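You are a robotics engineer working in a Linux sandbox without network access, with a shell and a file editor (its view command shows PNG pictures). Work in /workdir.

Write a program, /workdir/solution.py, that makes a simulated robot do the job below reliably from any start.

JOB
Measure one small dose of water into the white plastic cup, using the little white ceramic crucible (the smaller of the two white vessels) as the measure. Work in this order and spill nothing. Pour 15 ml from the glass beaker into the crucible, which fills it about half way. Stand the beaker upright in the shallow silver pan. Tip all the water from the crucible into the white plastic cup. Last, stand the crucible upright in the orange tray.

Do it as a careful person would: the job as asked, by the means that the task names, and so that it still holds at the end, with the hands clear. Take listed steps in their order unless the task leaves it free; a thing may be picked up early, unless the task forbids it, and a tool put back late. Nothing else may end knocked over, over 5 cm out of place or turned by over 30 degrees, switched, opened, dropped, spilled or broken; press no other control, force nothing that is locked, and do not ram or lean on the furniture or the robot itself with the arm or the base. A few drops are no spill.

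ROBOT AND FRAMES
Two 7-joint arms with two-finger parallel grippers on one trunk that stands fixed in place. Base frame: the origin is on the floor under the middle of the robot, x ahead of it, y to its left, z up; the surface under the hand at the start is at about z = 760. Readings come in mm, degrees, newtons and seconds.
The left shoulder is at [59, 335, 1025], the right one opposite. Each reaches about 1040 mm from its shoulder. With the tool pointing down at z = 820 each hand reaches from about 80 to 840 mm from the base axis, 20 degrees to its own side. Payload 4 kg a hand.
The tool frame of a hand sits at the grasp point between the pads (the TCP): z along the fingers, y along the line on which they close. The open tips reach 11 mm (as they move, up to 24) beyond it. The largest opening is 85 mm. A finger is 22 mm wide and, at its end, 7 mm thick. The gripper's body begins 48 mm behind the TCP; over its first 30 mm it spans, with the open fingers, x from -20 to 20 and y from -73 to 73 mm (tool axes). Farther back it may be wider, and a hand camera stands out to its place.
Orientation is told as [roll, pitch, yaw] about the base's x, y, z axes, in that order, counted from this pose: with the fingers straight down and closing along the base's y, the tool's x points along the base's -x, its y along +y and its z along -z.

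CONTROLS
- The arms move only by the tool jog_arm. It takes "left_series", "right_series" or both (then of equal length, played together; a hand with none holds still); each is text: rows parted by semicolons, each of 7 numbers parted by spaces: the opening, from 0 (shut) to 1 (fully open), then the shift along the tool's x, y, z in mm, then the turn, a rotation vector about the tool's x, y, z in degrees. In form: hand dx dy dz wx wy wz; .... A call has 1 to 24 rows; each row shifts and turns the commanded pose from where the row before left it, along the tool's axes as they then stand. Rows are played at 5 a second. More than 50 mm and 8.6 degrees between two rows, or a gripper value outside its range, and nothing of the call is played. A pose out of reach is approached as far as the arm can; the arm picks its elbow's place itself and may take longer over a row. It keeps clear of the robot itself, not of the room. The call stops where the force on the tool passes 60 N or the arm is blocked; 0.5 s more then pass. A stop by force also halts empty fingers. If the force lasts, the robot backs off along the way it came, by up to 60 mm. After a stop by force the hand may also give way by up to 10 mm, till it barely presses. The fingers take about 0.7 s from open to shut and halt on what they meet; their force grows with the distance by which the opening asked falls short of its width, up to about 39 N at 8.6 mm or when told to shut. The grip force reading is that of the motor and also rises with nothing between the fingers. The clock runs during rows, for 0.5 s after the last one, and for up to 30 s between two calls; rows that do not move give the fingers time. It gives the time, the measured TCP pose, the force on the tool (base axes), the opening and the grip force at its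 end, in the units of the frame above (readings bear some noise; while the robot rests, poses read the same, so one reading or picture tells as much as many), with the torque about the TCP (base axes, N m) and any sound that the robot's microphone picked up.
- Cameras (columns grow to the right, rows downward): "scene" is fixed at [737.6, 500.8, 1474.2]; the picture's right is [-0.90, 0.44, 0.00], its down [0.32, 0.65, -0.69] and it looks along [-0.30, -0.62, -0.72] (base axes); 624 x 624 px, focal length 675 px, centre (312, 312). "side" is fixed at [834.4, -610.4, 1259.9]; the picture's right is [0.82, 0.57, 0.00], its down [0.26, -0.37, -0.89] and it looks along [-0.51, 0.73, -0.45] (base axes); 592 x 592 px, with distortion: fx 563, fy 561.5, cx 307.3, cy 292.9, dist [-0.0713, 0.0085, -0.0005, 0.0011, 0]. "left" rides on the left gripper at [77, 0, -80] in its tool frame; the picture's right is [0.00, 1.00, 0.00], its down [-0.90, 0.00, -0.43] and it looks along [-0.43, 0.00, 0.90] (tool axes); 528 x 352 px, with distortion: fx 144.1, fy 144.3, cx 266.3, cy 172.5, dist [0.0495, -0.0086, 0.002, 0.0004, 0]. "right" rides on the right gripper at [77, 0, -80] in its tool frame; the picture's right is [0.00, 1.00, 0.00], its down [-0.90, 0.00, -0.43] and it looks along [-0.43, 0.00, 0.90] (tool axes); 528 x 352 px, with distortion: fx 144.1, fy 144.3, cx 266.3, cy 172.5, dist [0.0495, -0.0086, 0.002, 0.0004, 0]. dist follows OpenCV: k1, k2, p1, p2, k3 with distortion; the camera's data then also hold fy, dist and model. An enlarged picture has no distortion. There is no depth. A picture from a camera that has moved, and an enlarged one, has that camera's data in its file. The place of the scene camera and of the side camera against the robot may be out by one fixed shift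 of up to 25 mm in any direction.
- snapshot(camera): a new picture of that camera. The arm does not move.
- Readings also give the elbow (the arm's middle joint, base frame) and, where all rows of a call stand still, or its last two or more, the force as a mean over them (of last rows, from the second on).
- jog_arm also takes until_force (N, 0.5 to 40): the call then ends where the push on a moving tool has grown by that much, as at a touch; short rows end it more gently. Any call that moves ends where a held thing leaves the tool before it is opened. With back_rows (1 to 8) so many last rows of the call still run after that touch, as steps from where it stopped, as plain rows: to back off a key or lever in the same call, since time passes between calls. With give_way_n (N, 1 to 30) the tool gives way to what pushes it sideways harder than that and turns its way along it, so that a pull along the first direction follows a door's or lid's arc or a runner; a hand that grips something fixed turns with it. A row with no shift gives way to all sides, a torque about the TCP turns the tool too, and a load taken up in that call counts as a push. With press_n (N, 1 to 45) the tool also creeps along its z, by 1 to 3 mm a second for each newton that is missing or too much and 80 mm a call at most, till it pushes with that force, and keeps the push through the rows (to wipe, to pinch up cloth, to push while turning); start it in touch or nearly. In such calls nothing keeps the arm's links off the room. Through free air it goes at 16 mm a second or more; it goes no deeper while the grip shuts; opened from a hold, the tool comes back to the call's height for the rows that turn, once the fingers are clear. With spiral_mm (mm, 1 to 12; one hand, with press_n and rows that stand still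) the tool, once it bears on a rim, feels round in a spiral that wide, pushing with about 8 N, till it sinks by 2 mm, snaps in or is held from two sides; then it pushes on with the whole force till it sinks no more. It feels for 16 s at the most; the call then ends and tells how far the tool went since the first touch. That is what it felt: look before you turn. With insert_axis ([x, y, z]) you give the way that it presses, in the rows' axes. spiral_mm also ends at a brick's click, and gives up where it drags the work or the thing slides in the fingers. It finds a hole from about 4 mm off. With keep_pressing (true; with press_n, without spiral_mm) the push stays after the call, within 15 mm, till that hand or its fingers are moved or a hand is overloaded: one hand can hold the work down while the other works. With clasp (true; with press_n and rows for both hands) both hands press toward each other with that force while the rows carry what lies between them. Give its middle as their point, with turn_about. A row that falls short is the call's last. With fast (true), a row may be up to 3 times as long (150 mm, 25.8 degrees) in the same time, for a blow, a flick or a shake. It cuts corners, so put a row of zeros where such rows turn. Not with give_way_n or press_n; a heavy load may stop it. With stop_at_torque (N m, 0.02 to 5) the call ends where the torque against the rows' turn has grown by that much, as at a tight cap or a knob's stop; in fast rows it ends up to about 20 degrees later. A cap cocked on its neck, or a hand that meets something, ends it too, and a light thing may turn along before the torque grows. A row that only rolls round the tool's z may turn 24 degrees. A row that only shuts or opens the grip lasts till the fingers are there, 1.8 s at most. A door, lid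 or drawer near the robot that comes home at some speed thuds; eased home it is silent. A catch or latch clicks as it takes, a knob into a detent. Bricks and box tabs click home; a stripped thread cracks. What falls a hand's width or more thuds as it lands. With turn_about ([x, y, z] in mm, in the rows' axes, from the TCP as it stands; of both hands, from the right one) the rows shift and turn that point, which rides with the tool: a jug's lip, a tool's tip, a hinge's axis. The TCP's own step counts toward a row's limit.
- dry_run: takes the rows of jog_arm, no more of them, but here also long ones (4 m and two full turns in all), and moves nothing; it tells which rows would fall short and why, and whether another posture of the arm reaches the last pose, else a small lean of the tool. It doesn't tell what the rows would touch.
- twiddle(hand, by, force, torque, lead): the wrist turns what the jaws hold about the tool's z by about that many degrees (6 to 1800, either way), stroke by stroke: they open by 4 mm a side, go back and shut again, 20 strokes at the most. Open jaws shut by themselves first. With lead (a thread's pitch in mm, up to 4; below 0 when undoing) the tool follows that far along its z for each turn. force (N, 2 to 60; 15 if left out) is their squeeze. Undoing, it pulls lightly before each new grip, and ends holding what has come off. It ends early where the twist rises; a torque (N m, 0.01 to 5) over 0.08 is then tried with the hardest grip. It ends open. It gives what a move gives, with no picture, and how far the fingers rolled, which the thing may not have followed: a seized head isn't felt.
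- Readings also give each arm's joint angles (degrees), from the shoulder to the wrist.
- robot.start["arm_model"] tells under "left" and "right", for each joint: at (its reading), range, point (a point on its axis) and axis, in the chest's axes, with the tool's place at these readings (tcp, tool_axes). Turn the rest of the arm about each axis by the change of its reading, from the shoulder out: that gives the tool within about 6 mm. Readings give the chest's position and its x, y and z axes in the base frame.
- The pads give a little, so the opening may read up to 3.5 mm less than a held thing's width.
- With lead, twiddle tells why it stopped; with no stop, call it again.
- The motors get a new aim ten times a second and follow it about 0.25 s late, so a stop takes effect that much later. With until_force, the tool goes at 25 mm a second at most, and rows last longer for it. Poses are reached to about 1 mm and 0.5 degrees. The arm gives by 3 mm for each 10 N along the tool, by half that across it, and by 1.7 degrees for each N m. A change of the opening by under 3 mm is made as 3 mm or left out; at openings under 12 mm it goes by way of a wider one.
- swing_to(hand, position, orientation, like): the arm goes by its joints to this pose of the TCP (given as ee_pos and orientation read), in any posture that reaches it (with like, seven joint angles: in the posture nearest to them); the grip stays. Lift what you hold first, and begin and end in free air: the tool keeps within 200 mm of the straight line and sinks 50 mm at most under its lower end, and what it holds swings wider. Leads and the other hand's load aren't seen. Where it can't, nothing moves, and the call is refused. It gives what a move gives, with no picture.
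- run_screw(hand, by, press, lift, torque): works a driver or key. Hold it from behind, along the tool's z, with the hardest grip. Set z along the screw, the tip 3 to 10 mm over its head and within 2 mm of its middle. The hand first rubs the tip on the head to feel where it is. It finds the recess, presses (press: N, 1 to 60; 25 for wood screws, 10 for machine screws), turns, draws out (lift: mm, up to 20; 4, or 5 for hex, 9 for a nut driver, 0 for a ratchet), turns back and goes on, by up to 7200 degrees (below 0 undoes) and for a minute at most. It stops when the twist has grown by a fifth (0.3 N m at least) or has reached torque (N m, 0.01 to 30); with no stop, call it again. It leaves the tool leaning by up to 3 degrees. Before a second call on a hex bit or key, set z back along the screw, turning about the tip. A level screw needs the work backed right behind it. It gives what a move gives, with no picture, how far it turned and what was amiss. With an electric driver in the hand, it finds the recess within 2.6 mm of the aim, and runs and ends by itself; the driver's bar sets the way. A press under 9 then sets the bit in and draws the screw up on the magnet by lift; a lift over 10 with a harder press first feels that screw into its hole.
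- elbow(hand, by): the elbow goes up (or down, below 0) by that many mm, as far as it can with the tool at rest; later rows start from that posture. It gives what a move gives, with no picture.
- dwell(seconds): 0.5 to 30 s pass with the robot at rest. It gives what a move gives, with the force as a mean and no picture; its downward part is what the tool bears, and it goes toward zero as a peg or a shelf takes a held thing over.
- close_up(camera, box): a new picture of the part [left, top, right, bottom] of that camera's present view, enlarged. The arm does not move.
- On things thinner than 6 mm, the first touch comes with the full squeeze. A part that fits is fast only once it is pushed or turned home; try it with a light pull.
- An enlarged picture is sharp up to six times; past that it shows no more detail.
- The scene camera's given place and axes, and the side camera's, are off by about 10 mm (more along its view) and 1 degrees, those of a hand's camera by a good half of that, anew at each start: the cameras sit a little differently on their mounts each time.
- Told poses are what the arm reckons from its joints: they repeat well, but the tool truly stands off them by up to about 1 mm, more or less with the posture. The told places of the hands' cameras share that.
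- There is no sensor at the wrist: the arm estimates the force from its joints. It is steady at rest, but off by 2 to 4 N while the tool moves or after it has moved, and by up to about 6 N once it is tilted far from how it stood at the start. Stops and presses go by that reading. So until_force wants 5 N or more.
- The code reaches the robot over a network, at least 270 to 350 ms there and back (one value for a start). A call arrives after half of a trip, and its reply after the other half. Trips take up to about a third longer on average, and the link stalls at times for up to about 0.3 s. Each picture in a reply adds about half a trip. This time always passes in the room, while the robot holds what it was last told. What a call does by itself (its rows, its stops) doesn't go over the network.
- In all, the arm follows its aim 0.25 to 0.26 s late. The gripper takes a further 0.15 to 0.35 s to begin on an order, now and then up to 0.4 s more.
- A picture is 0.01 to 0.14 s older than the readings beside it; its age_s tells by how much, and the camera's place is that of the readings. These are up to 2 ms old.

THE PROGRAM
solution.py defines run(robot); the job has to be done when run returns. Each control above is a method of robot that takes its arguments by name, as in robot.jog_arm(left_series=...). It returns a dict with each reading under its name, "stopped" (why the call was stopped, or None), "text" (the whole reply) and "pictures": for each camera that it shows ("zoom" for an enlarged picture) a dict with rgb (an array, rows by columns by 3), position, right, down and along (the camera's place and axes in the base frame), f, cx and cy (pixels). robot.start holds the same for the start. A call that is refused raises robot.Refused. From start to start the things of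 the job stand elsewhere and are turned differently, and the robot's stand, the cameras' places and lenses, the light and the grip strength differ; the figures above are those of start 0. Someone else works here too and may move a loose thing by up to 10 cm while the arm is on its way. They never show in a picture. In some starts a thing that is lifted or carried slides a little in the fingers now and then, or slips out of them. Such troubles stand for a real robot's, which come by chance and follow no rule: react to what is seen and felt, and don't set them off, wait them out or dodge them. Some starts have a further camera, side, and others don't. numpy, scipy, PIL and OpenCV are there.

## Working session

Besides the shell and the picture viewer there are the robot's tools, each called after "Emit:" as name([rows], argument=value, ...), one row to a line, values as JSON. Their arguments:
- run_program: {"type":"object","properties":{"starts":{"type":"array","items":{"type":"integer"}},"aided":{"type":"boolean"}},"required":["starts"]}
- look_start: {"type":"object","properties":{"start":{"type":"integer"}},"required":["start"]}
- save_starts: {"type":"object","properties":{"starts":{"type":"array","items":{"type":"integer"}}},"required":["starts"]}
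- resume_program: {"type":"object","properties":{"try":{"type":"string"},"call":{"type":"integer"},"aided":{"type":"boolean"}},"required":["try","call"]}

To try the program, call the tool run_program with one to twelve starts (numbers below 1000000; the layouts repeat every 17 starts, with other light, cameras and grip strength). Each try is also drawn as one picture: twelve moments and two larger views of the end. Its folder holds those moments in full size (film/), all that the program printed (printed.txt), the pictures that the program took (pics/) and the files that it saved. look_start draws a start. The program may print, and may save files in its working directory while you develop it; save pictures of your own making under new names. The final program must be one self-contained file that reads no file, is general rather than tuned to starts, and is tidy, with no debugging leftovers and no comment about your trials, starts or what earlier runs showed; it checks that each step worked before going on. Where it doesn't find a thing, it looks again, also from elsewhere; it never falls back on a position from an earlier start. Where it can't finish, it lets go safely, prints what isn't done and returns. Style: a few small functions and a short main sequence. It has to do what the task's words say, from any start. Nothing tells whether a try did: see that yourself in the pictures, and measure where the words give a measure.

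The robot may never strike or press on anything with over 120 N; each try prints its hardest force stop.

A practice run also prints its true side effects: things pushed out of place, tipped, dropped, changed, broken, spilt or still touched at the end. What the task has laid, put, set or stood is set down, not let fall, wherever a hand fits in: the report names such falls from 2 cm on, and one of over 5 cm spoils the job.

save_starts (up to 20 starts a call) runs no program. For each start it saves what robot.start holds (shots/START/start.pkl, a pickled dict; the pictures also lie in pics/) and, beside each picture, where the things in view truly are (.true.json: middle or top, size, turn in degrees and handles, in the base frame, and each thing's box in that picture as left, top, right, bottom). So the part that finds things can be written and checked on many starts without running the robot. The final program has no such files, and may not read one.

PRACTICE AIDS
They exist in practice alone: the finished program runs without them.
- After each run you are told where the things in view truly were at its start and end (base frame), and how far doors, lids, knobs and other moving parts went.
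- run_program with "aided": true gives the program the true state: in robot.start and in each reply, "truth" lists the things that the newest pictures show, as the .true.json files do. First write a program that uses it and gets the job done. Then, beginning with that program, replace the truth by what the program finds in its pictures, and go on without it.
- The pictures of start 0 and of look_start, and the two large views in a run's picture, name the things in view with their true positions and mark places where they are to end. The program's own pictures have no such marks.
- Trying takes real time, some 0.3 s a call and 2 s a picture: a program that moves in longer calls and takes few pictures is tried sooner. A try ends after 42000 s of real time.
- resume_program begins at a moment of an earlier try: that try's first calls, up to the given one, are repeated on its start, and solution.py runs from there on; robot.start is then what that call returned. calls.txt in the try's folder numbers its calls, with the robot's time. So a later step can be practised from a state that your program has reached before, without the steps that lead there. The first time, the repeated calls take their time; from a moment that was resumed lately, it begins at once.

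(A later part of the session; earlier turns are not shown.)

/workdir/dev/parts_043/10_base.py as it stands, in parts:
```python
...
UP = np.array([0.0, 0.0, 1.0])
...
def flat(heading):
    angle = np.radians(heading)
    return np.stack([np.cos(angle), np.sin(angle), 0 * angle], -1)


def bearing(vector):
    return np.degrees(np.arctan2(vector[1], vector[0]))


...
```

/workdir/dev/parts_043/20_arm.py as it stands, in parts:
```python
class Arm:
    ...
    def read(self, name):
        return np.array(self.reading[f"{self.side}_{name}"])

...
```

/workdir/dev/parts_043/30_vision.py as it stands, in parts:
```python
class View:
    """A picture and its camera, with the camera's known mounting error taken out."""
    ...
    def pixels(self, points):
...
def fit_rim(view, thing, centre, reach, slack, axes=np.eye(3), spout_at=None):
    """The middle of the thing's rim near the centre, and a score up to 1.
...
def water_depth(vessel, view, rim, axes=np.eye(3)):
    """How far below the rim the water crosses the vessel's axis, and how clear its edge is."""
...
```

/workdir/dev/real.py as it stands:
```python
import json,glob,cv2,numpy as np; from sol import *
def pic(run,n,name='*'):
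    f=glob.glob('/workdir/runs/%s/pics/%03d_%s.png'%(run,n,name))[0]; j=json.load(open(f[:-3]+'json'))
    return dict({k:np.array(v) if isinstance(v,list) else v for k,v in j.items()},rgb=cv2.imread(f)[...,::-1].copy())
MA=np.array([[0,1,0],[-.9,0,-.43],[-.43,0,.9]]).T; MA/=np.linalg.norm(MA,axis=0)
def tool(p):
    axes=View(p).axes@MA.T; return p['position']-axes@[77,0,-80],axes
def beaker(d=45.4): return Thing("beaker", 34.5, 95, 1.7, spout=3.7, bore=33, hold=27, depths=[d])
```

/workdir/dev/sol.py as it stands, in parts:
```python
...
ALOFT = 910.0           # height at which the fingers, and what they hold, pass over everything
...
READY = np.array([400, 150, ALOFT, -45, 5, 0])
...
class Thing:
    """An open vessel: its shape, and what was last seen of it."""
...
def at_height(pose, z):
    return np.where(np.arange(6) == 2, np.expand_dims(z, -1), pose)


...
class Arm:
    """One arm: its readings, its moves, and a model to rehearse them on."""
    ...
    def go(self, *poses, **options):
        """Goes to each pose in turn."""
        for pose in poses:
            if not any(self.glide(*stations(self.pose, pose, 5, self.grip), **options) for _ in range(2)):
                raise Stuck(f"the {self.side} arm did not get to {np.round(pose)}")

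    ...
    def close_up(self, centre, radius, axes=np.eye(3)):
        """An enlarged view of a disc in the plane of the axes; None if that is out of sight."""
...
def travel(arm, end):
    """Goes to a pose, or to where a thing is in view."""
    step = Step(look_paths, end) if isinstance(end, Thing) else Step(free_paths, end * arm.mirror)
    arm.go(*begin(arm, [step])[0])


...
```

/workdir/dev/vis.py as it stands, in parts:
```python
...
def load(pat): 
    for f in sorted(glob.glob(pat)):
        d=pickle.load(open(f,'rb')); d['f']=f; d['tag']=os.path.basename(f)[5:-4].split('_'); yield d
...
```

View /tmp/after043.png

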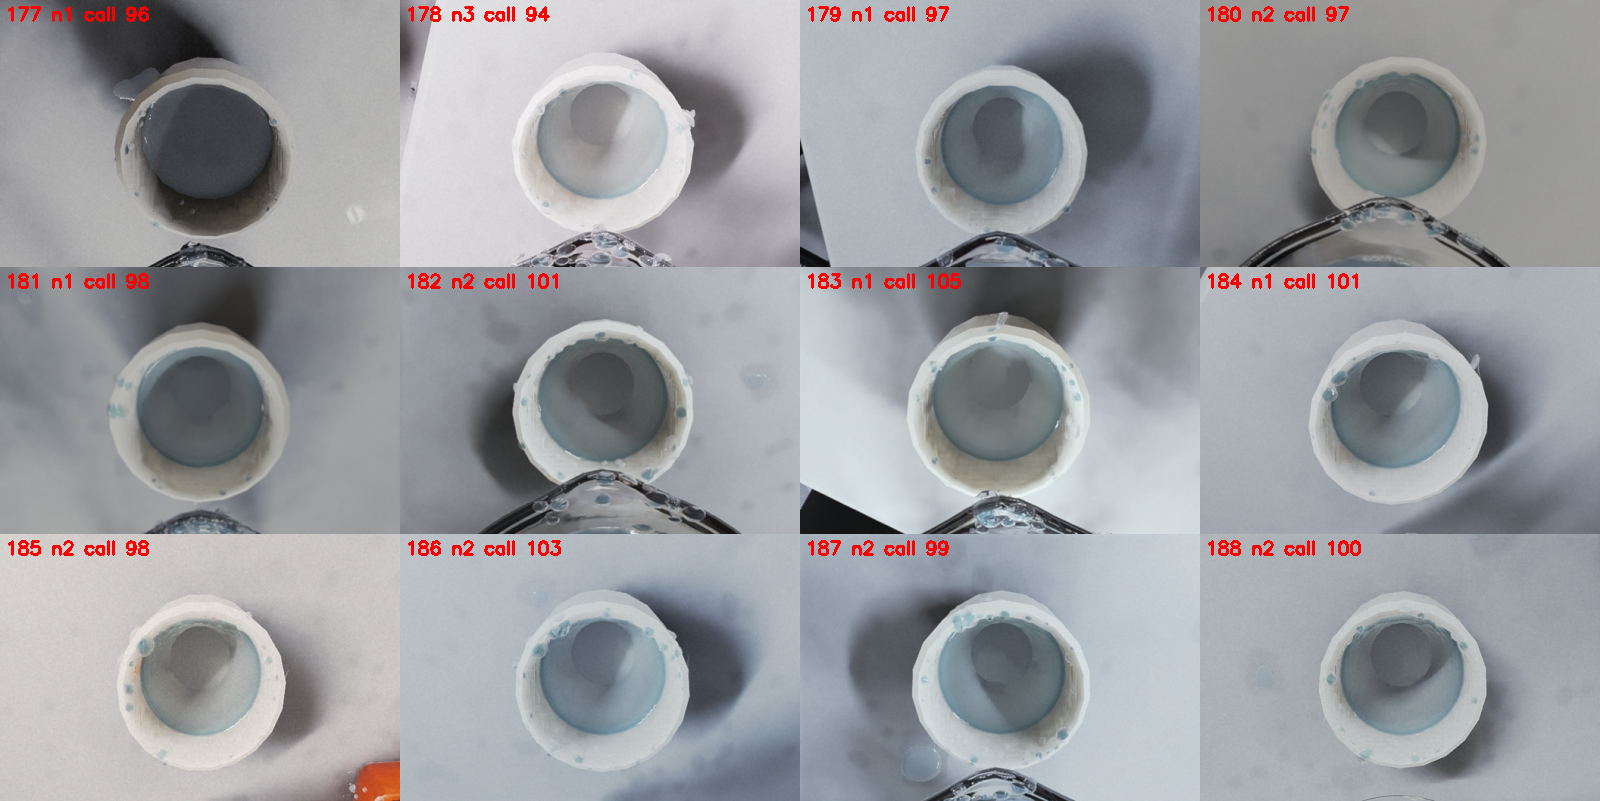

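View /tmp/end043.png

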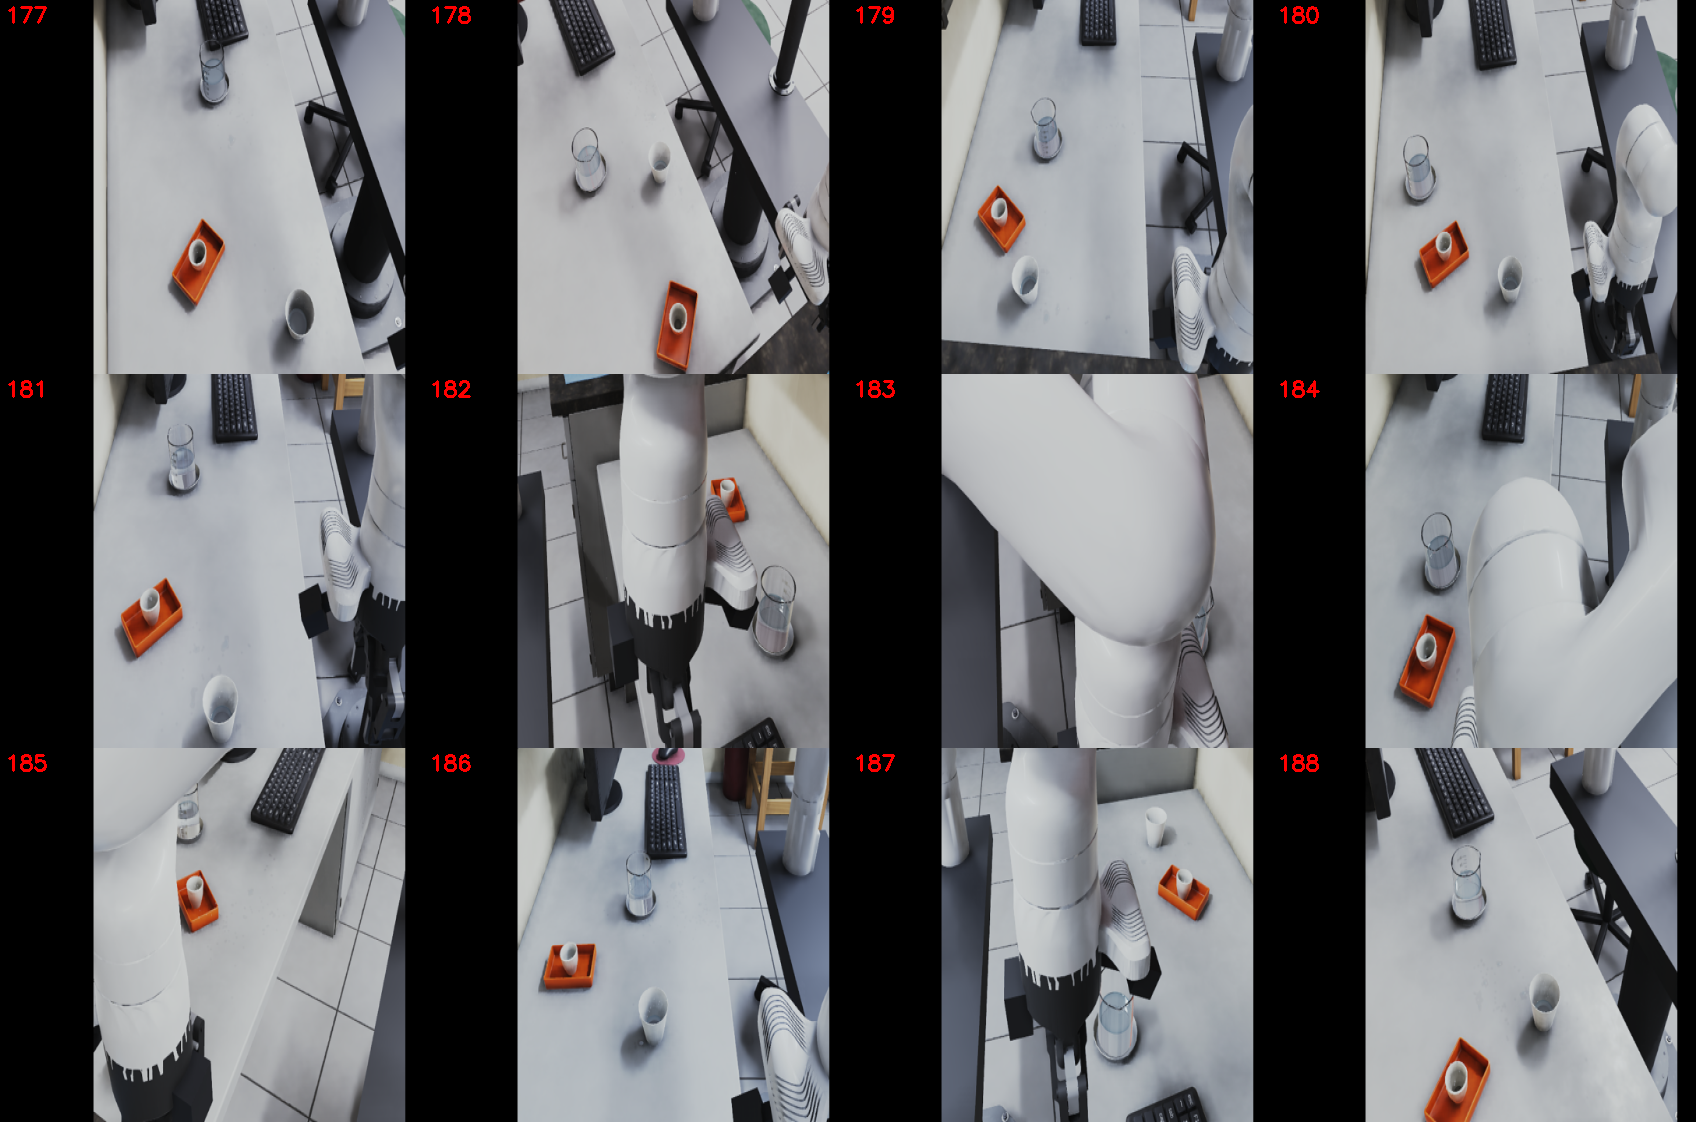

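```bash
cd /workdir; ls dev | tr '\n' ' '; echo; ls; ls runs | sed 's/_start.*//' | sort -u | tr '\n' ' '; echo; cat runs/043_start181/calls.txt | awk 'NR>88' | cut -c1-70 | head -100
```

```text
E.pkl G.pkl __pycache__ after.py be.py be2.py bench.py build.sh c132.py c162.py c168.py cal1.py caleval.py calfit.py cmp.py coarse.py coarse2.py collect.py d130.py d2.py data.py desk.py diag.py ed1.py ed10.py ed2.py ed3.py ed4.py ed5.py ed6.py ed7.py ed8.py ed9.py g103.py g103b.py geo.py harness.py ik.py inh.py inh2.py loss.py loss2.py lvl.py lvl2.py lvl3.py lvl4.py lvl5.py lvl6.py lvl7.py lvl8.py mv.py mv2.py null1.py null2.py ov.py ov2.py ov3.py parts parts_020 parts_023 parts_025 parts_043 piv.py piv10.py piv2.py piv3.py piv4.py piv5.py piv6.py piv7.py piv8.py piv9.py plan2.py plan3.py plan4.py plan5.py plandiag.py plandiag2.py plantest.py pourx.py pourx2.py pri.py probe.py prof.py prof2.py prof3.py prof4.py pt2.py queue.txt real.py results.txt rigcfg.py ring2.py room.py sat.py sh2.py sheet.py show.py sol.py sol_old.py spout.py stub_harness.py sub.py tipcfg.py tipqueue.txt tiprig.py tipview.py tray.py tray2.py tri.py tw.py two.py two2.py vis.py vis2.py vis3.py vis4.py vis5.py vis6.py wet.py wetcup.py x.py yield.py zcor.py 
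dev
lst.py
mont.py
pics
runs
shots
solution.py
start0
002 003 004 005 006 007 009 010 011 012 013 014 015 016 017 018 019 020 021 022 023 024 025 026 027 028 029 030 031 032 033 034 035 036 037 038 039 040 041 042 043 
89 179.9 s jog_arm
90 180.2 s close_up
91 183.3 s jog_arm
92 183.6 s close_up
93 187.4 s jog_arm
94 187.8 s close_up
95 189.2 s close_up
96 190.7 s jog_arm
97 194.7 s jog_arm
98 196.5 s dwell
99 197.8 s jog_arm
100 198.1 s close_up
101 201.0 s jog_arm
102 203.0 s jog_arm
103 205.7 s jog_arm
104 209.3 s jog_arm
105 213.0 s jog_arm
106 213.3 s close_up
107 213.8 s close_up
108 217.8 s jog_arm
109 219.0 s jog_arm
110 219.3 s close_up
111 221.5 s jog_arm
112 222.9 s jog_arm
113 227.3 s jog_arm
114 229.3 s jog_arm
115 232.0 s jog_arm
116 233.2 s jog_arm
117 233.5 s close_up
118 235.5 s jog_arm
119 235.9 s close_up
120 238.9 s jog_arm
121 241.1 s jog_arm
122 243.8 s jog_arm
123 246.6 s jog_arm
124 249.7 s swing_to
125 270.6 s jog_arm
126 273.2 s jog_arm
127 280.7 s jog_arm
128 282.3 s jog_arm
129 285.7 s jog_arm
130 286.1 s close_up
131 287.9 s jog_arm
132 288.2 s close_up
133 289.7 s jog_arm
134 293.9 s jog_arm
135 294.3 s close_up
136 296.6 s jog_arm
137 296.9 s close_up
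138 299.0 s jog_arm
139 299.3 s close_up
140 302.2 s jog_arm
141 302.5 s close_up
142 307.1 s swing_to
143 309.4 s swing_to
144 312.1 s jog_arm
145 317.2 s jog_arm
146 317.5 s close_up
147 318.1 s close_up
148 323.6 s jog_arm
149 324.0 s close_up
150 327.4 s jog_arm
151 327.7 s close_up
152 330.2 s jog_arm
153 330.5 s close_up
154 331.8 s close_up
155 333.3 s jog_arm
156 336.5 s jog_arm
157 340.3 s dwell
158 345.4 s jog_arm
159 345.7 s close_up
160 348.7 s jog_arm
161 350.8 s jog_arm
162 354.3 s jog_arm
163 354.6 s close_up
164 355.1 s close_up
165 358.8 s jog_arm
166 361.0 s jog_arm
167 361.3 s close_up
168 363.5 s jog_arm
169 364.9 s jog_arm
170 368.9 s jog_arm
171 370.9 s jog_arm
172 373.5 s jog_arm
173 374.9 s jog_arm
174 375.2 s close_up
175 377.1 s jog_arm
176 377.4 s close_up
177 380.7 s jog_arm
178 382.3 s jog_arm
179 384.3 s jog_arm
180 387.1 s jog_arm
```

```bash
cd /workdir; cat dev/harness.py; cat shots/0/*scene.true.json shots/0/pics/*scene.true.json 2>/dev/null | head -c 2500
```

```text
import sys,pickle,time,os,shutil,importlib.util,traceback; sys.path.insert(0,'/workdir/dev')
import numpy as np
shutil.copy('/workdir/dev/sol.py','sol_used.py')
spec=importlib.util.spec_from_file_location('sol','sol_used.py'); sol=importlib.util.module_from_spec(spec); sys.modules['sol']=sol; spec.loader.exec_module(sol)
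NM={'beaker':'lab beaker','crucible':'crucible','cup':'plastic cup','pan':'weighing pan','tray':'small sample tray'}
np.set_printoptions(suppress=True,precision=1,linewidth=250)
START=int(os.getcwd().split('start')[-1].split('_')[0])
class S: stack=[]; R=None; ctx={}; last={}
def log(*a): print(S.R.n,'%.0f'%S.R.last['clock'],'/'.join(S.stack),*a,file=S.R.ev,flush=True)
class Proxy:
    def __init__(s,robot):
        s.r=robot; s.start=dict(robot.start,pictures={k:v for k,v in robot.start['pictures'].items() if k!='side' or START%2==0 or START<100}); s.Refused=robot.Refused; s.n=0; s.truth={}; s.last=robot.start; s.log=open('log.txt','w'); s.ev=open('ev.txt','w'); s.see(robot.start)
        pickle.dump(robot.start,open('start.pkl','wb'))
    def see(s,r):
        t=r.get('truth') or []
        if isinstance(t,dict): t=t.get('things',[])
        for x in t: s.truth[x['name']]=x
    def __getattr__(s,name):
        def call(**kw):
            try: r=getattr(s.r,name)(**kw)
            except s.Refused as e: log('REFUSED',name,e); raise
            s.n+=1; s.see(r)
            if r.get('pictures'):
                pickle.dump(dict(pic=list(r['pictures'].values())[0],state={k:v for k,v in s.last.items() if k!='pictures'},truth=dict(s.truth),kw=kw,ctx=dict(S.ctx)),open('p%03d_%s_%s_%s.pkl'%(s.n,'-'.join(x[:5] for x in S.stack),kw['camera'],S.ctx.get('name','')),'wb'))
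            else:
                s.last=r; h=kw.get('hand') or ('left' if 'left_series' in kw else 'right')
                if h+'_ee_pos' in r: print(s.n,'%.1f'%r['clock'],'/'.join(S.stack),name,h,r[h+'_ee_pos'],r[h+'_orientation'],r[h+'_joint angles'],r[h+'_gripper_width'],r[h+'_wrist_force'],r['stopped'],r.get('sound',''),file=s.log,flush=True)
                if r['stopped'] and 'touch_down' not in S.stack: log('STOPPED',r['stopped'])
            return r
        return call
def hook(name,before=None,after=None,push=True):
    f=getattr(sol,name)
    def g(*a,**k):
        if push: S.stack.append(name)
        try:
            if before: before(*a,**k)
            r=f(*a,**k)
            if after: after(r,*a,**k)
            return r
        except sol.Trouble as e:
            if not getattr(e,'told',0): e.told=1; log('RAISE',type(e).__name__,e)
            raise
        finally:
            if push: S.stack.pop()
    setattr(sol,name,g)
def true_xy(t):
    x=S.R.truth.get(NM.get(t.name))
    return None if not x else np.array(x['centre'][:2])-(2*sol.flat(x['yaw']+180)[:2] if t.spout else 0)
def thingd(t): return dict(t.__dict__,depths=list(t.depths))
def b_sight(arm,t,reach,*a,**k): S.ctx=dict(name=t.name,thing=thingd(t),err=arm.mount_error,reach=reach); S.last.clear()
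def a_sight(r,arm,t,*a,**k):
    q=true_xy(t); x=S.R.truth.get(NM[t.name])
    log('sight',arm.side[0],t.name,'OK' if r else 'no','sc %.2f'%S.last.get('sc',-1),t.xy,'' if q is None else 'err %s'%(t.xy-q),'dz %.1f'%(r[1][2]-t.top[2]) if r else '',
        ('head %.0f/%.0f depth %s'%(t.heading,sol.wrap(x['yaw']+180) if x else 999,S.last.get('wd')) if r and t.spout else '')); S.ctx={}
def a_fit(r,*a,**k): S.last.setdefault('sc',r[-1]); S.last['c']=r[0]
def a_wd(r,*a,**k): S.last['wd']='%.1f(%.0f)'%(r[0],r[1]*1000)
def b_grip(arm): g=arm.grip; S.ctx=dict(name=g.thing.name,thing=thingd(g.thing),err=arm.mount_error,grip=(g.lean,g.rim)); S.last.clear(); S.arm=arm
WD=sol.water_depth
def a_grip(r,arm):
    g=arm.grip; x=S.R.truth.get(NM[g.thing.name]); ax=r[2]; e=''
    if x: e='err %s tilt %s/%.0f'%(ax.T@(r[1]-(np.array(x['centre'])+ax[:,2]*(g.thing.height/2+.3)-(2*ax[:,0] if g.thing.spout else 0))),x.get('tilt'),np.degrees(np.arccos(min(1,ax[2,2]))))
    log('grip',g.thing.name,'sc %.2f'%S.last['sc'],'slide',sol.upright_axes(g.lean).T@(g.rim-g.thing.hold*g.up),'tw %d L%.1f'%(g.twist,g.lean),'w',arm.read('gripper_width'),e,'lvl %.1f'%WD(g.thing,*r)[0] if g.thing.spout and ax[2,2]>.99 else ''); S.ctx={}
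def a_course(c,arm,steps):
    if len(steps)>1 or c.grip or c.leeway<5: log('plan',arm.side,'cost %.2f lee %.0f lean %s'%(c.cost,c.leeway,c.grip and c.grip.lean),*['(%d h%d)'%(l,p[-1][3]) for l,p,g in c.legs])
def install():
    for n in('survey','find','take','measure_out','tip_out','stand','put_down'): hook(n)
    hook('sight',b_sight,a_sight,False); hook('see_grip',b_grip,a_grip,False); hook('check_grip',None,None,False); sol.check_swing.__defaults__=(sol.check_grip,)
    hook('fit_rim',None,a_fit,False); hook('fit_tray',None,a_fit,False); hook('water_depth',None,a_wd,False)
    hook('guess',None,lambda r,v,t,o: (true_xy(t) is None or np.linalg.norm(t.xy-true_xy(t))>25 or 'find' in S.stack) and log('guess',t.name,t.xy,true_xy(t)),False)
    hook('calibrate',None,lambda r,arm,s: log('calib',arm.side,len(s),arm.mount_error,*[(t.xy-true_xy(t)) for t in arm.things if true_xy(t) is not None]),False)
    hook('best_course',None,a_course,False)
    hook('content',None,lambda r,*a: log('CONTENT %.1f'%r,S.last['wd']),False)
    def b_burst(arm,c,h,b):
        log('BURST',b-arm.grip.thing.brim,'brim %.1f'%arm.grip.thing.brim,np.unique(arm.grip.thing.depths)); g=arm.grip
        pickle.dump(dict(n=S.R.n,side=arm.side,err=arm.mount_error,lean=g.lean,rim=g.rim,twist=g.twist,depths=list(g.thing.depths),xy=c.xy,heading=h,top=b,armheading=arm.heading,truth=S.R.truth),open('burst%03d.pkl'%S.R.n,'wb'))
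    hook('burst',b_burst)
    hook('touch_down',None,lambda r,arm,*a: log('touch %.1f'%r,arm.reading['stopped']))
def desk(tag,c):
    for name in('scene','side'):
        if name in S.R.r.start['pictures']:
            px=sol.View(S.R.r.start['pictures'][name]).pixels(np.r_[c,760]+150*sol.AROUND); n=S.R.r.start['pictures'][name]['rgb'].shape[0]
            box=np.clip([px.min(0),px.max(0)],0,n).astype(int).ravel().tolist()
            pickle.dump(dict(pic=S.R.r.close_up(camera=name,box=box)['pictures']['zoom'],c=c),open('desk_%s_%s.pkl'%(tag,name),'wb'))
class Done(BaseException): pass
def rig():
    import rigcfg,glob,re
    P=rigcfg.variant(START); print('VARIANT',P)
    def survey(arms):
        for t in arms[0].things:
            x=S.R.truth[NM[t.name]]; t.xy=true_xy(t); t.heading=sol.wrap(x['yaw']+180)+(P.get('twist',0) if t.spout else 0)
        ev=open(sorted(f for f in glob.glob('/workdir/runs/*_start%d/ev.txt'%START) if 'calib right' in open(f).read())[-1]).read()
        for arm in arms:
            arm.mount_error=np.array(re.search(r'calib %s \d+ \[(.*?)\]'%arm.side,ev)[1].split(),float)
            arm.go(np.r_[350, arm.position[1:], (sol.TOUR[-1]*arm.mirror)[3:]]); sol.park(arm)
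    sol.survey=survey; sight=sol.sight; take=sol.take
    def sight2(arm,t,*a):
        h=t.heading; r=sight(arm,t,*a); t.heading=h if t.spout else t.heading; return r
    def take2(arm,v,path,grip): take(arm,v,path,grip); grip.lean+=P.get('pivot',0)*bool(v.spout)
    sol.sight,sol.take=sight2,take2; rigcfg.patch(sol,P,log)
def run(robot):
    if os.path.exists('/workdir/dev/RIG'): rig()
    install(); S.R=Proxy(robot); t0=time.time()
    def b_handle(arm,v,steps):
        if v.spout and steps[0].target.name=='crucible': S.c=steps[0].target.xy; desk('before',S.c)
    def a_handle(r,arm,v,steps):
        if v.spout:
            desk('after',S.c)
            if os.path.exists('/workdir/dev/RIG'): raise Done
    hook('handle',b_handle,a_handle,False)
    try: sol.run(S.R)
    except Done: pass
    except Exception: traceback.print_exc(file=sys.stdout); raise
    print('calls',S.R.n,'clock %.0f'%S.R.last['clock'],'real %.0f'%(time.time()-t0))
{"time_s": 0.0, "things": [{"name": "lab beaker", "centre": [431.0, -39.0, 807.0], "size": [75.0, 71.0, 95.0], "yaw": 10.0, "tilt": 0, "foot_top_z": [760.0, 855.0], "box": [326, 273, 380, 358]}, {"name": "crucible", "centre": [468.0, 62.0, 780.0], "size": [42.0, 42.0, 40.0], "yaw": -9.0, "tilt": 0, "foot_top_z": [760.0, 800.0], "box": [349, 369, 382, 409]}, {"name": "weighing pan", "centre": [442.0, -208.0, 768.0], "size": [90.0, 90.0, 15.0], "yaw": -159.0, "tilt": 0, "foot_top_z": [760.0, 775.0], "box": [264, 243, 322, 287]}, {"name": "plastic cup", "centre": [671.0, 214.0, 790.0], "size": [64.0, 62.0, 61.0], "yaw": 135.0, "tilt": 0, "foot_top_z": [760.0, 821.0], "box": [233, 520, 296, 594]}, {"name": "small sample tray", "centre": [690.0, 36.0, 772.0], "size": [115.0, 75.0, 24.0], "yaw": -50.0, "tilt": 0, "foot_top_z": [760.0, 784.0],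 "box": [135, 403, 249, 493]}, {"name": "bench cloth", "centre": [363.0, 618.0, 901.0], "corners": [[469.0, 532.0, 901.0], [447.0, 728.0, 901.0], [250.0, 707.0, 901.0], [271.0, 511.0, 901.0]], "top_z": 902.0, "own_corners": [[250.0, 707.0, 901.0], [271.0, 511.0, 901.0], [469.0, 532.0, 901.0], [447.0, 728.0, 901.0]], "lies_open": 1.0}]}
```

```bash
cd /workdir; echo ----; cat dev/loss.py dev/loss2.py dev/wetcup.py | cut -c1-260; echo; tail -30 dev/results.txt | cut -c1-200
```

```text
----
import glob,re,sys,numpy as np
for f in sorted(g for p in sys.argv[1:] for g in glob.glob(f'/workdir/runs/{p}/ev.txt')):
    L=open(f).read().splitlines(); before=[];after=[];tw=[];c=[];nb=0;sl=[]
    for l in L:
        if 'BURST' in l: nb+=1; tw.append(t); sl.append(s)
        m=re.search(r'grip beaker.*slide \[(.*?)\] tw (-?\d+)',l)
        if m: t=int(m[2]); s=m[1]
        m=re.search(r'lvl ([\d.]+)',l)
        if m: (after if nb else before).append(float(m[1]))
        m=re.search(r'measure_out CONTENT ([\d.]+)',l)
        if m: c.append(float(m[1]))
    if before and after: print(f[14:-7],'tw',tw,'c',c[1:],before[-3:],after,'loss %.1f'%((np.median(after)-np.median(before))*3.42-c[-1]))
from data import *
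import sys,re
R=defaultdict(lambda:[[],[]])
for e in standing(tuple(sys.argv[1:])):
    if e['t'].name!='beaker' or 'surve' in e['f']: continue
    tag=e['f'].split('/')[1]
    if '_find' in tag: continue
    r,sc=fit_rim(e['v'],e['t'],e['guess'],e['reach'],7)
    if sc<.25: continue
    d,c=water_depth(e['t'],e['v'],r)
    R[e['f'].split('/')[0]]['stand' in tag].append(round(d,1))
for k,(a,b) in R.items():
    ev=open(f'/workdir/runs/{k}/ev.txt').read(); c=re.findall(r'measure_out CONTENT ([\d.]+)',ev); tw=re.findall(r'measure_out grip beaker.* tw (-?\d+)',ev)
    if a and b and c: print(k,a[-3:],b,c[1:],'tw',tw[2:],'loss %.1f'%((b[-1]-np.median(a))*3.42-float(c[-1])))
import sys; sys.path.insert(0,'/workdir/dev')
from data import *
import re
ims=[]
for s in sys.argv[2:]:
    d='/workdir/runs/%s_start%s'%(sys.argv[1],s); F=sorted(glob.glob(d+'/film/*.png')); st=pickle.load(open(d+'/start.pkl','rb'))
    a,b=(cv2.imread(F[i])[...,::-1] for i in(0,-1))
    pic=[p for k,p in st['pictures'].items() if k in('scene','side')]; pic=min(pic,key=lambda p:abs(cv2.resize(p['rgb'],(64,64)).astype(float)-cv2.resize(a,(64,64))).mean())
    c=np.array(re.findall(r'sight . cup OK sc \S+ \[(.*?)\]',open(d+'/ev.txt').read())[-1].split(),float)
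    n=pic['rgb'].shape[0]; P=grid(c-150,c+150,.85,760)
    A,B=(View(dict(pic,rgb=cv2.resize(x,(n,n)))).colours(P,.7).mean(2) for x in(cv2.imread(F[1])[...,::-1],b))
    D=np.nan_to_num(B-A); D-=cv2.medianBlur((D*300+128).clip(0,255).astype('u1'),41)/300.-128/300
    ims.append(cv2.putText(cv2.cvtColor((128+D*1500).clip(0,255).astype('u1'),8)[:350,:350].copy(),s,(5,20),0,.6,(0,0,255),1))
while len(ims)%4: ims.append(ims[0]*0)
cv2.imwrite('/tmp/a.png',np.vstack([np.hstack(ims[i:i+4]) for i in range(0,len(ims),4)]))

013_start21 src='012_start21',n=90,b=[] => vols [] depth 44.3 44.07 plane -20.88
014_start21 src='012_start21',n=90,b=[(10.5,0)] => vols [12.] depth 49.4 47.92 plane -24.39
015_start21 src='012_start21',n=90,b=[(7.5,4)] => vols [8.] depth 46.7 46.40 plane -22.80
016_start21 src='012_start21',n=90,b=[(10.5,0)],fwd=1,lat=2 => vols [12.1] depth 48.1 47.60 plane -23.71
017_start21 src='012_start21',n=90,b=[(7.5,4)],fwd=1,lat=2 => vols [3.7] depth 47.7 46.74 plane -23.16
018_start21 src='012_start21',n=90,b=[(6,0)],pic=3 => vols [6.] depth 46.4 46.12 plane -22.56
```

```bash
cd /workdir/dev; python3 loss.py '02*' '03*' '04*' | cut -c1-170 | tail -60
```

```text
020_start122 tw [0, 0] c [13.6, 15.0] [46.0, 46.2, 46.0] [50.5, 50.5] loss 0.4
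020_start123 tw [9, 9] c [6.4, 14.7] [44.8, 45.0, 45.6] [56.2, 56.4] loss 23.9
020_start124 tw [0, 0] c [12.6, 15.8] [45.4, 45.6, 45.4] [50.4, 50.0] loss 0.6
020_start125 tw [-6, -6] c [3.0, 14.5] [45.6, 45.6, 45.6] [52.6, 52.6] loss 9.4
020_start6 tw [0, 0] c [12.8, 14.5] [45.4, 45.4, 45.4] [50.0, 49.6] loss 0.5
021_start10 tw [-6, -6, -6] c [0.0, 4.2, 15.8] [44.5, 44.3, 44.7] [55.3, 55.1] loss 20.8
021_start126 tw [0, 0] c [13.5, 15.0] [45.6, 45.6, 45.8] [50.2, 50.0] loss 0.4
021_start127 tw [0] c [15.1] [46.0, 46.0, 45.6] [51.5, 51.7] loss 4.1
021_start128 tw [3, 3, 3] c [8.0, 13.7, 15.5] [45.6, 45.4, 45.4] [52.6, 52.3] loss 8.6
021_start129 tw [0, 0] c [12.6, 15.1] [45.4, 45.4, 45.4] [50.5, 50.4] loss 2.2
021_start130 tw [0] c [15.5] [46.4, 46.4, 46.6] [51.3, 51.3] loss 1.3
021_start131 tw [0, 0] c [11.3, 15.5] [45.0, 45.0, 45.0] [50.0, 50.0] loss 1.6
021_start132 tw [0] c [14.2] [45.6, 45.4, 45.6] [50.2, 50.2] loss 1.5
021_start133 tw [0] c [13.8] [45.4, 45.4, 45.4] [49.6, 49.8] loss 0.9
021_start134 tw [0, 0] c [12.4, 15.3] [45.0, 45.0, 45.2] [50.2, 50.2] loss 2.5
021_start21 tw [-3, -3, -6] c [6.2, 12.4, 15.1] [48.3, 48.5, 48.5] [54.0, 54.2] loss 14.7
023_start102 tw [0] c [14.5] [45.8, 45.8, 46.0] [50.4, 50.2] loss 0.9
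023_start107 tw [-12, -12] c [12.8, 15.5] [45.4, 45.4, 45.6] [50.5, 50.5] loss 1.9
023_start110 tw [0, 0, 0] c [0.0, 9.8, 14.0] [45.6, 45.4, 50.2] [55.5, 55.7] loss 20.2
023_start114 tw [-12, -12, -12] c [0.0, 4.2, 14.9] [44.8, 44.8, 38.0] [51.5, 51.5, 59.7, 60.0, 51.3, 51.3, 55.3, 55.3] loss 14.5
023_start116 tw [-12, -12] c [12.0, 14.7] [45.4, 45.4, 45.2] [49.8, 49.8] loss 0.3
023_start120 tw [0, 0, 0, 0] c [0.0, 7.6, 13.0, 15.3] [44.5, 44.7, 47.1] [52.6, 52.6] loss 11.7
023_start122 tw [-12, -12, -12] c [0.0, 6.0, 14.0] [45.4, 45.0, 41.0] [55.9, 56.1] loss 23.6
023_start124 tw [0, 0] c [12.4, 15.7] [45.4, 45.4, 45.4] [50.4, 50.4] loss 1.4
023_start126 tw [-12, -12] c [13.1, 14.4] [45.6, 45.6, 46.0] [50.4, 50.4] loss 2.0
023_start129 tw [6, 6, 6, 6] c [0.0, 1.8, 13.5, 14.7] [45.8, 45.6, 47.7] [54.5, 54.7, 50.7, 50.5, 53.6, 53.8] loss 12.3
023_start131 tw [-15, -15, -15, -15, -15] c [0.0, 0.0, 0.0, 9.9, 13.8] [45.0, 45.0, 27.6] [61.8, 61.8, 51.1, 51.1, 54.3, 54.5] loss 18.3
023_start27 tw [0, 0] c [10.6, 15.1] [44.5, 44.7, 44.5] [49.6, 49.6] loss 2.3
024_start102 tw [0] c [14.9] [45.8, 45.6, 45.6] [50.4, 50.2] loss 1.2
024_start107 tw [-12] c [14.4] [45.6, 45.6, 45.6] [50.2, 50.2] loss 1.3
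024_start110 tw [0] c [13.8] [45.4, 49.8, 46.0] [49.8, 49.8] loss 0.2
024_start114 tw [-12, -12] c [12.1, 14.6] [44.8, 38.2, 44.7] [49.4, 49.4] loss 1.3
024_start116 tw [-12, -12] c [11.6, 14.9] [45.2, 45.4, 45.4] [49.8, 49.8] loss 0.1
024_start120 tw [0, 0] c [12.8, 15.3] [44.8, 46.6, 46.0] [49.6, 49.4] loss -1.6
024_start122 tw [-12, -12] c [11.5, 14.9] [45.6, 40.7, 45.8] [50.2, 50.2] loss 1.2
024_start124 tw [0, 0] c [13.2, 14.7] [45.2, 45.4, 45.4] [50.2, 50.0] loss 1.4
024_start126 tw [-12, -12] c [13.4, 14.7] [45.6, 45.6, 45.8] [50.2, 50.2] loss 1.0
024_start131 tw [-12, -12] c [11.7, 14.5] [45.0, 37.8, 45.2] [49.8, 49.6] loss 1.6
024_start27 tw [0, 0, -3] c [11.3, 11.4, 14.3] [44.1, 44.3, 44.5] [56.2, 50.4, 49.0] loss 6.6
025_start152 tw [0] c [14.4] [46.0, 46.0, 45.6] [49.8, 50.0] loss -1.1
025_start153 tw [0, 0] c [13.1, 14.8] [45.6, 45.6, 45.6] [50.4, 50.2] loss 1.3
025_start154 tw [0, 0] c [13.0, 14.3] [44.8, 44.8, 45.0] [49.2, 49.2] loss 0.7
025_start155 tw [0, 0] c [13.7, 14.6] [45.6, 45.6, 45.6] [50.0, 49.8] loss 0.1
025_start156 tw [0] c [14.0] [45.0, 45.0, 45.2] [49.2, 49.2] loss 0.4
025_start157 tw [-6, -6] c [12.4, 15.0] [45.2, 45.2, 45.2] [50.2, 50.2] loss 2.1
025_start158 tw [0, 3] c [13.6, 14.8] [44.8, 44.8, 45.0] [49.6, 49.6] loss 1.6
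025_start159 tw [0] c [14.7] [45.4, 45.4, 45.4] [49.8, 49.6] loss 0.0
025_start160 tw [0] c [14.5] [46.2, 46.0, 46.2] [50.9, 50.7] loss 1.2
025_start161 tw [0] c [14.7] [46.0, 46.2, 45.8] [50.7, 50.5] loss 1.0
025_start162 tw [-9, -6] c [13.2, 14.9] [45.4, 45.4, 45.6] [50.7, 50.7] loss 3.2
025_start164 tw [0] c [14.5] [45.6, 45.6, 45.4] [49.8, 50.0] loss 0.2
041_start162 tw [-6, -6] c [11.4, 14.9] [45.2, 45.4, 46.0] [50.7, 50.9] loss 3.6
041_start165 tw [0, 0] c [4.7, 15.1] [45.0, 45.0, 45.0] [51.5, 51.3] loss 6.8
041_start167 tw [0] c [13.8] [45.8, 45.8, 45.4] [50.2, 50.2] loss 1.2
041_start168 tw [0, 0] c [13.3, 15.2] [45.2, 45.2, 45.6] [50.9, 50.9] loss 4.3
041_start172 tw [6, 6, 6, 9] c [1.3, 10.9, 12.0, 14.2] [41.4, 40.7, 40.3] [48.1, 45.6, 44.1] loss 2.6
041_start174 tw [0] c [14.8] [45.4, 45.6, 45.4] [50.2, 50.2] loss 1.6
042_start162 tw [0, 0] c [12.6, 14.8] [45.6, 45.4, 46.0] [50.9, 50.7] loss 3.0
042_start172 tw [0, 0] c [10.4, 14.6] [45.6, 45.8, 45.6] [51.1, 51.1] loss 3.9
042_start174 tw [-3, -3] c [11.3, 14.4] [45.4, 45.4, 45.6] [50.9, 50.9] loss 4.4
```

```bash
cd /workdir/dev; cat > drop.py <<'E'
import sys,re
from real import *
for d in sorted(sum((glob.glob('/workdir/runs/'+a) for a in sys.argv[1:]),[])):
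    run=d.split('/')[-1]; calls=[l.split() for l in open(d+'/calls.txt') if l[0].isdigit()]
    pics=sorted(glob.glob(d+'/pics/*.png'),key=lambda f:int(f.split('/')[-1].split('_')[0])); pics=[p for p in pics if '/000_' not in p]
    pc=[int(c[0]) for c in calls if c[3] in('close_up','snapshot')]
    dw=[int(c[0]) for c in calls if c[3]=='dwell']; out=[[],[]]
    for n,f in zip(pc,pics):
        if 'zoom' not in f or not dw[0]-32<n<dw[-2]+24 or dw[0]-14<n<dw[-2]+6: continue
        p=pic(run,int(f.split('/')[-1].split('_')[0])); tcp,ax=tool(p); v=View(p); b=beaker(); rim=tcp+27*UP
        px=v.pixels(rim); h,w=p['rgb'].shape[:2]
        if np.abs(px-[w/2,h/2]).max()>.2*h: continue
        head=bearing(ax[:,1])+90; A=np.stack([flat(head),flat(head+90),UP],1)
        r,sc=max((fit_rim(v,b,rim,14,18,A,t) for t in(-9,0,9)),key=lambda x:x[1])
        if sc<.3: continue
        dep,c=water_depth(b,v,r,A)
        if c>.02: out[n>dw[0]].append((n,round(dep,1),int(c*1000)))
    ml=float(re.search(r'([\d.]+) ml',open(d+'/printed.txt').read())[1])
    a,b=([x[1] for x in o] for o in out)
    print(run,'bursts',len(dw)-1,a,b,'gauge',ml,'drop %.1f'%((np.median(b)-np.median(a))*3.42) if a and b else '',flush=True)
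E
python3 drop.py '043*' '036*' 2>&1 | sed 's/np.float64//g'
```

```text
036_start165 bursts 1 [(44.8), (45.0), (45.0)] [(49.0), (49.0)] gauge 13.9 drop 13.7
036_start166 bursts 2 [(45.2), (45.2), (45.2)] [(50.0), (49.6)] gauge 14.5 drop 15.7
036_start167 bursts 2 [(45.6), (45.6), (45.4)] [(50.7), (50.2)] gauge 14.7 drop 16.6
036_start168 bursts 2 [(51.3), (50.7), (50.7)] [(50.2), (59.9)] gauge 18.4 drop 14.9
036_start169 bursts 2 [(45.8), (45.4), (45.0)] [(49.4), (49.4)] gauge 14.5 drop 13.7
036_start170 bursts 2 [(45.0), (45.0), (45.2)] [(50.7), (50.7)] gauge 15.3 drop 19.5
036_start171 bursts 1 [] [(50.0), (51.1)] gauge 14.4 
036_start172 bursts 4 [(44.5), (44.7), (44.7)] [(51.1), (51.9)] gauge 14.3 drop 23.3
036_start173 bursts 2 [(45.0), (45.0), (45.0)] [(49.2), (49.0)] gauge 14.7 drop 14.0
036_start174 bursts 1 [(45.8), (45.6), (45.6)] [(52.3), (52.3)] gauge 14.2 drop 22.9
036_start175 bursts 1 [(45.0), (45.2), (45.2)] [(49.4), (48.8)] gauge 14.5 drop 13.3
036_start176 bursts 2 [(45.0), (44.8), (45.0)] [(50.0), (49.4)] gauge 14.9 drop 16.1
043_start177 bursts 1 [(45.4), (45.4), (45.4), (45.4)] [(49.4), (49.4)] gauge 14.4 drop 13.7
043_start178 bursts 3 [(44.3), (44.5), (44.5), (44.5)] [(50.2), (50.2)] gauge 15.5 drop 19.5
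043_start179 bursts 1 [(45.4), (45.6), (45.6), (45.6)] [(50.4), (50.4)] gauge 15.0 drop 16.4
043_start180 bursts 2 [(45.0), (44.3), (44.3), (44.7)] [(49.6), (49.6)] gauge 14.4 drop 17.4
043_start181 bursts 1 [] [] gauge 15.8 
043_start182 bursts 2 [(43.3), (43.1), (43.3), (42.2)] [(46.9), (46.9)] gauge 15.0 drop 12.7
043_start183 bursts 1 [(45.4), (45.6), (45.4), (45.6)] [(50.2), (50.0)] gauge 14.9 drop 15.7
043_start184 bursts 1 [(46.0), (46.2), (45.8), (45.8)] [(50.9), (50.9)] gauge 15.1 drop 17.1
043_start185 bursts 2 [(45.0), (45.2), (45.2), (45.2)] [(49.2), (50.4)] gauge 14.2 drop 15.7
043_start186 bursts 2 [(45.2), (44.8), (44.8), (45.8)] [(50.0), (49.2)] gauge 14.3 drop 15.7
043_start187 bursts 2 [(45.4), (45.4), (45.4), (45.0)] [(49.8), (49.8)] gauge 14.6 drop 15.0
043_start188 bursts 2 [(44.3), (44.3), (44.3), (44.3)] [(49.4), (50.0)] gauge 15.1 drop 18.5
```

```bash
cd /workdir/dev; diff <(sed -n '/^def content/,/^def tip_out/p' parts_025/60_job.py) <(sed -n '/^def content/,/^def tip_out/p' parts/60_job.py); diff <(sed -n '/^def tilts/,/^def free_paths/p' parts_025/40_plan.py) <(sed -n '/^def tilts/,/^def free_paths/p' parts/40_plan.py); cat desk.py
```

```text
16c16
<         beyond = 5      # so that what clings to the outside also drips into the target
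---
>         beyond = 7      # so that what clings to the outside also drips into the target
import sys,glob,pickle,numpy as np,cv2,os
from sol import *
def diff(run,cam='scene',R=130):
    a,b=(pickle.load(open(f'{run}/desk_{t}_{cam}.pkl','rb')) for t in('before','after'))
    pts=grid(a['c']-R,a['c']+R,.7,760.)
    A,B=(View(x['pic']).colours(pts,1.2) for x in(a,b))
    return np.nan_to_num(B-A),A
if __name__=='__main__':
    T=[]
    for s in sys.argv[2:]:
        run=f'/workdir/runs/{sys.argv[1]}_start{s}'; d,A=diff(run); g=d.mean(2); g-=np.median(g)
        im=np.clip(128+g*1500,0,255).astype('u1'); im=cv2.cvtColor(im,cv2.COLOR_GRAY2BGR)
        lab=[l for l in open(run+'/printed.txt') if 'VARIANT' in l]
        cv2.putText(im,s+' '+(lab[0][8:-1] if lab else ''),(3,14),0,.45,(0,0,255),1); T.append(im[:371,:371])
    while len(T)%4: T.append(T[0]*0)
    cv2.imwrite('/tmp/a.png',np.vstack([np.hstack(T[i:i+4]) for i in range(0,len(T),4)]))
```

Emit:
save_starts(starts=[178,182,188])

```text
shots/178: start.pkl, pics/000_scene.true.json, pics/000_right.true.json, pics/000_left.true.json, pics/000_side.true.json
shots/182: start.pkl, pics/000_scene.true.json, pics/000_right.true.json, pics/000_left.true.json, pics/000_side.true.json
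shots/188: start.pkl, pics/000_scene.true.json, pics/000_right.true.json, pics/000_left.true.json, pics/000_side.true.json
```

```bash
cd /workdir; cat dev/probe.py; tail -2 runs/043_start178/calls.txt runs/043_start182/calls.txt runs/043_start188/calls.txt 2>/dev/null || for s in 178 182 188; do tail -n 2 runs/043_start$s/calls.txt; done; head -3 runs/043_start178/calls.txt
cat > dev/endprobe.py <<'E'
import sys,os,pickle,re; sys.path.insert(0,'/workdir/dev')
import numpy as np, sol
from sol import *
END={178:dict(cup=(431,29),beaker=(612,-62),crucible=(515,296)),182:dict(cup=(432,147),beaker=(642,-197),crucible=(685,129)),188:dict(cup=(501,136),beaker=(577,-135),crucible=(701,166))}
class P:
    def __init__(s,r,st): s.r=r; s.start=st; s.Refused=r.Refused
    def __getattr__(s,n): return getattr(s.r,n)
def run(robot):
    n=int(re.search(r'start(\d+)',os.getcwd())[1]); st=pickle.load(open('/workdir/shots/%d/start.pkl'%n,'rb')); R=P(robot,st)
    T=dict(beaker=Thing("beaker", 34.5, 95, 1.7, spout=3.7, bore=33, hold=27, depths=[40],foot=4),cup=Thing("cup", 31.6, 61, 0.8),crucible=Thing("crucible", 20.15, 40, 1.4, bore=17.95, taper=0.115, hold=9, depths=[11],foot=4))
    for k,t in T.items(): t.xy=np.array(END[n][k],float); t.others=[o for o in T.values() if o is not t]
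    arm=Arm(R,'left',list(T.values())); arm.reading=robot.dwell(seconds=.5); arm.heading=0.0
    travel(arm,READY)
    for k,looks in (('cup',((-20,0,25),(-80,0,25),(-140,0,25),(-80,0,55))),('beaker',((-30,30,60),(-75,30,60))),('crucible',((-20,0,40),))):
        t=T[k]
        for i,(h,lean,back) in enumerate(looks):
            try:
                arm.go(np.r_[t.xy-(77+back if lean==0 else 30+back)*flat(h)[:2]*(1 if lean else 0)-(0 if lean else (back+5))*flat(h)[:2],ALOFT,h,lean,0])
                if k=='cup': arm.go(at_height(arm.pose,865))
                v=arm.close_up(t.top-15*UP,t.radius+16)
                if v: pickle.dump(dict(pic=v.picture,xy=t.xy),open('end_%s_%d.pkl'%(k,i),'wb'))
                print(k,i,bool(v)); arm.go(at_height(arm.pose,ALOFT))
            except Trouble as e: print(k,i,e)
E
printf "import sys; sys.path.insert(0,'/workdir/dev')\nfrom endprobe import run\n" > solution.py
```

```text
import pickle
def run(robot):
    s=robot.start
    for k in ('clock','stopped','sound'): print(k,s.get(k))
    for h in('left','right'): print(h,*[s.get(h+'_'+k) for k in('ee_pos','orientation','gripper_width','wrist_force')])
    r=robot.close_up(camera='scene',box=[180,170,420,410]); t=r.get('truth')
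    print([x for x in (t.get('things') if isinstance(t,dict) else t) if 'beaker' in x['name']])
199 395.7 s jog_arm
200 400.9 s swing_to
198 390.1 s jog_arm
199 407.4 s swing_to
191 383.6 s jog_arm
192 386.4 s jog_arm
1 2.3 s jog_arm
2 6.7 s jog_arm
3 10.9 s jog_arm
```

Emit:
resume_program(try="043_start178", call=200)

```text
start 178: the program ran to its end; ended at 448 s after 28 calls; force stops 0; side effects: none; picture: runs/045_start178/film.png
truly, at the start (base frame, mm): lab beaker middle [564.0, -225.0, 807.0], turned -126.0 degrees; crucible middle [393.0, -153.0, 780.0], turned 52.0 degrees; weighing pan middle [611.0, -65.0, 768.0], turned -57.0 degrees; plastic cup middle [431.0, 29.0, 790.0], turned -162.0 degrees; small sample tray middle [515.0, 296.0, 772.0], turned -133.0 degrees
truly, at the end (base frame, mm): lab beaker middle [612.0, -62.0, 811.0], turned -87.0 degrees; crucible middle [515.0, 296.0, 784.0], turned 49.0 degrees; weighing pan middle [611.0, -65.0, 767.0], turned -57.0 degrees; plastic cup middle [431.0, 29.0, 790.0], turned -162.0 degrees; small sample tray middle [515.0, 296.0, 772.0], turned -133.0 degrees; keyboard middle [510.0, -540.0, 773.0], turned -87.0 degrees; bench cloth middle [363.0, 618.0, 901.0], its own corners [[250.0, 707.0, 901.0], [271.0, 511.0, 901.0], [469.0, 532.0, 901.0], [447.0, 728.0, 901.0]], 100% lying open; flat monitor middle [760.0, -600.0, 920.0], turned -93.0 degrees
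truly, parts that move: focus knob turns from 0 (shut) to 270 (open) degrees: 0 at the start, 0 to 0 on the way, 0 at the end; metallurgical microscope power switch turns from 0 (shut) to 24 (open) degrees: -0 at the start, -0 to -0 on the way, -0 at the end
cup 0 True
cup 1 True
cup 2 True
cup 3 True
beaker 0 True
beaker 1 True
crucible 0 True
```

Emit:
resume_program(try="043_start182", call=199)

```text
start 182: the simulator could not run this start; take another
```

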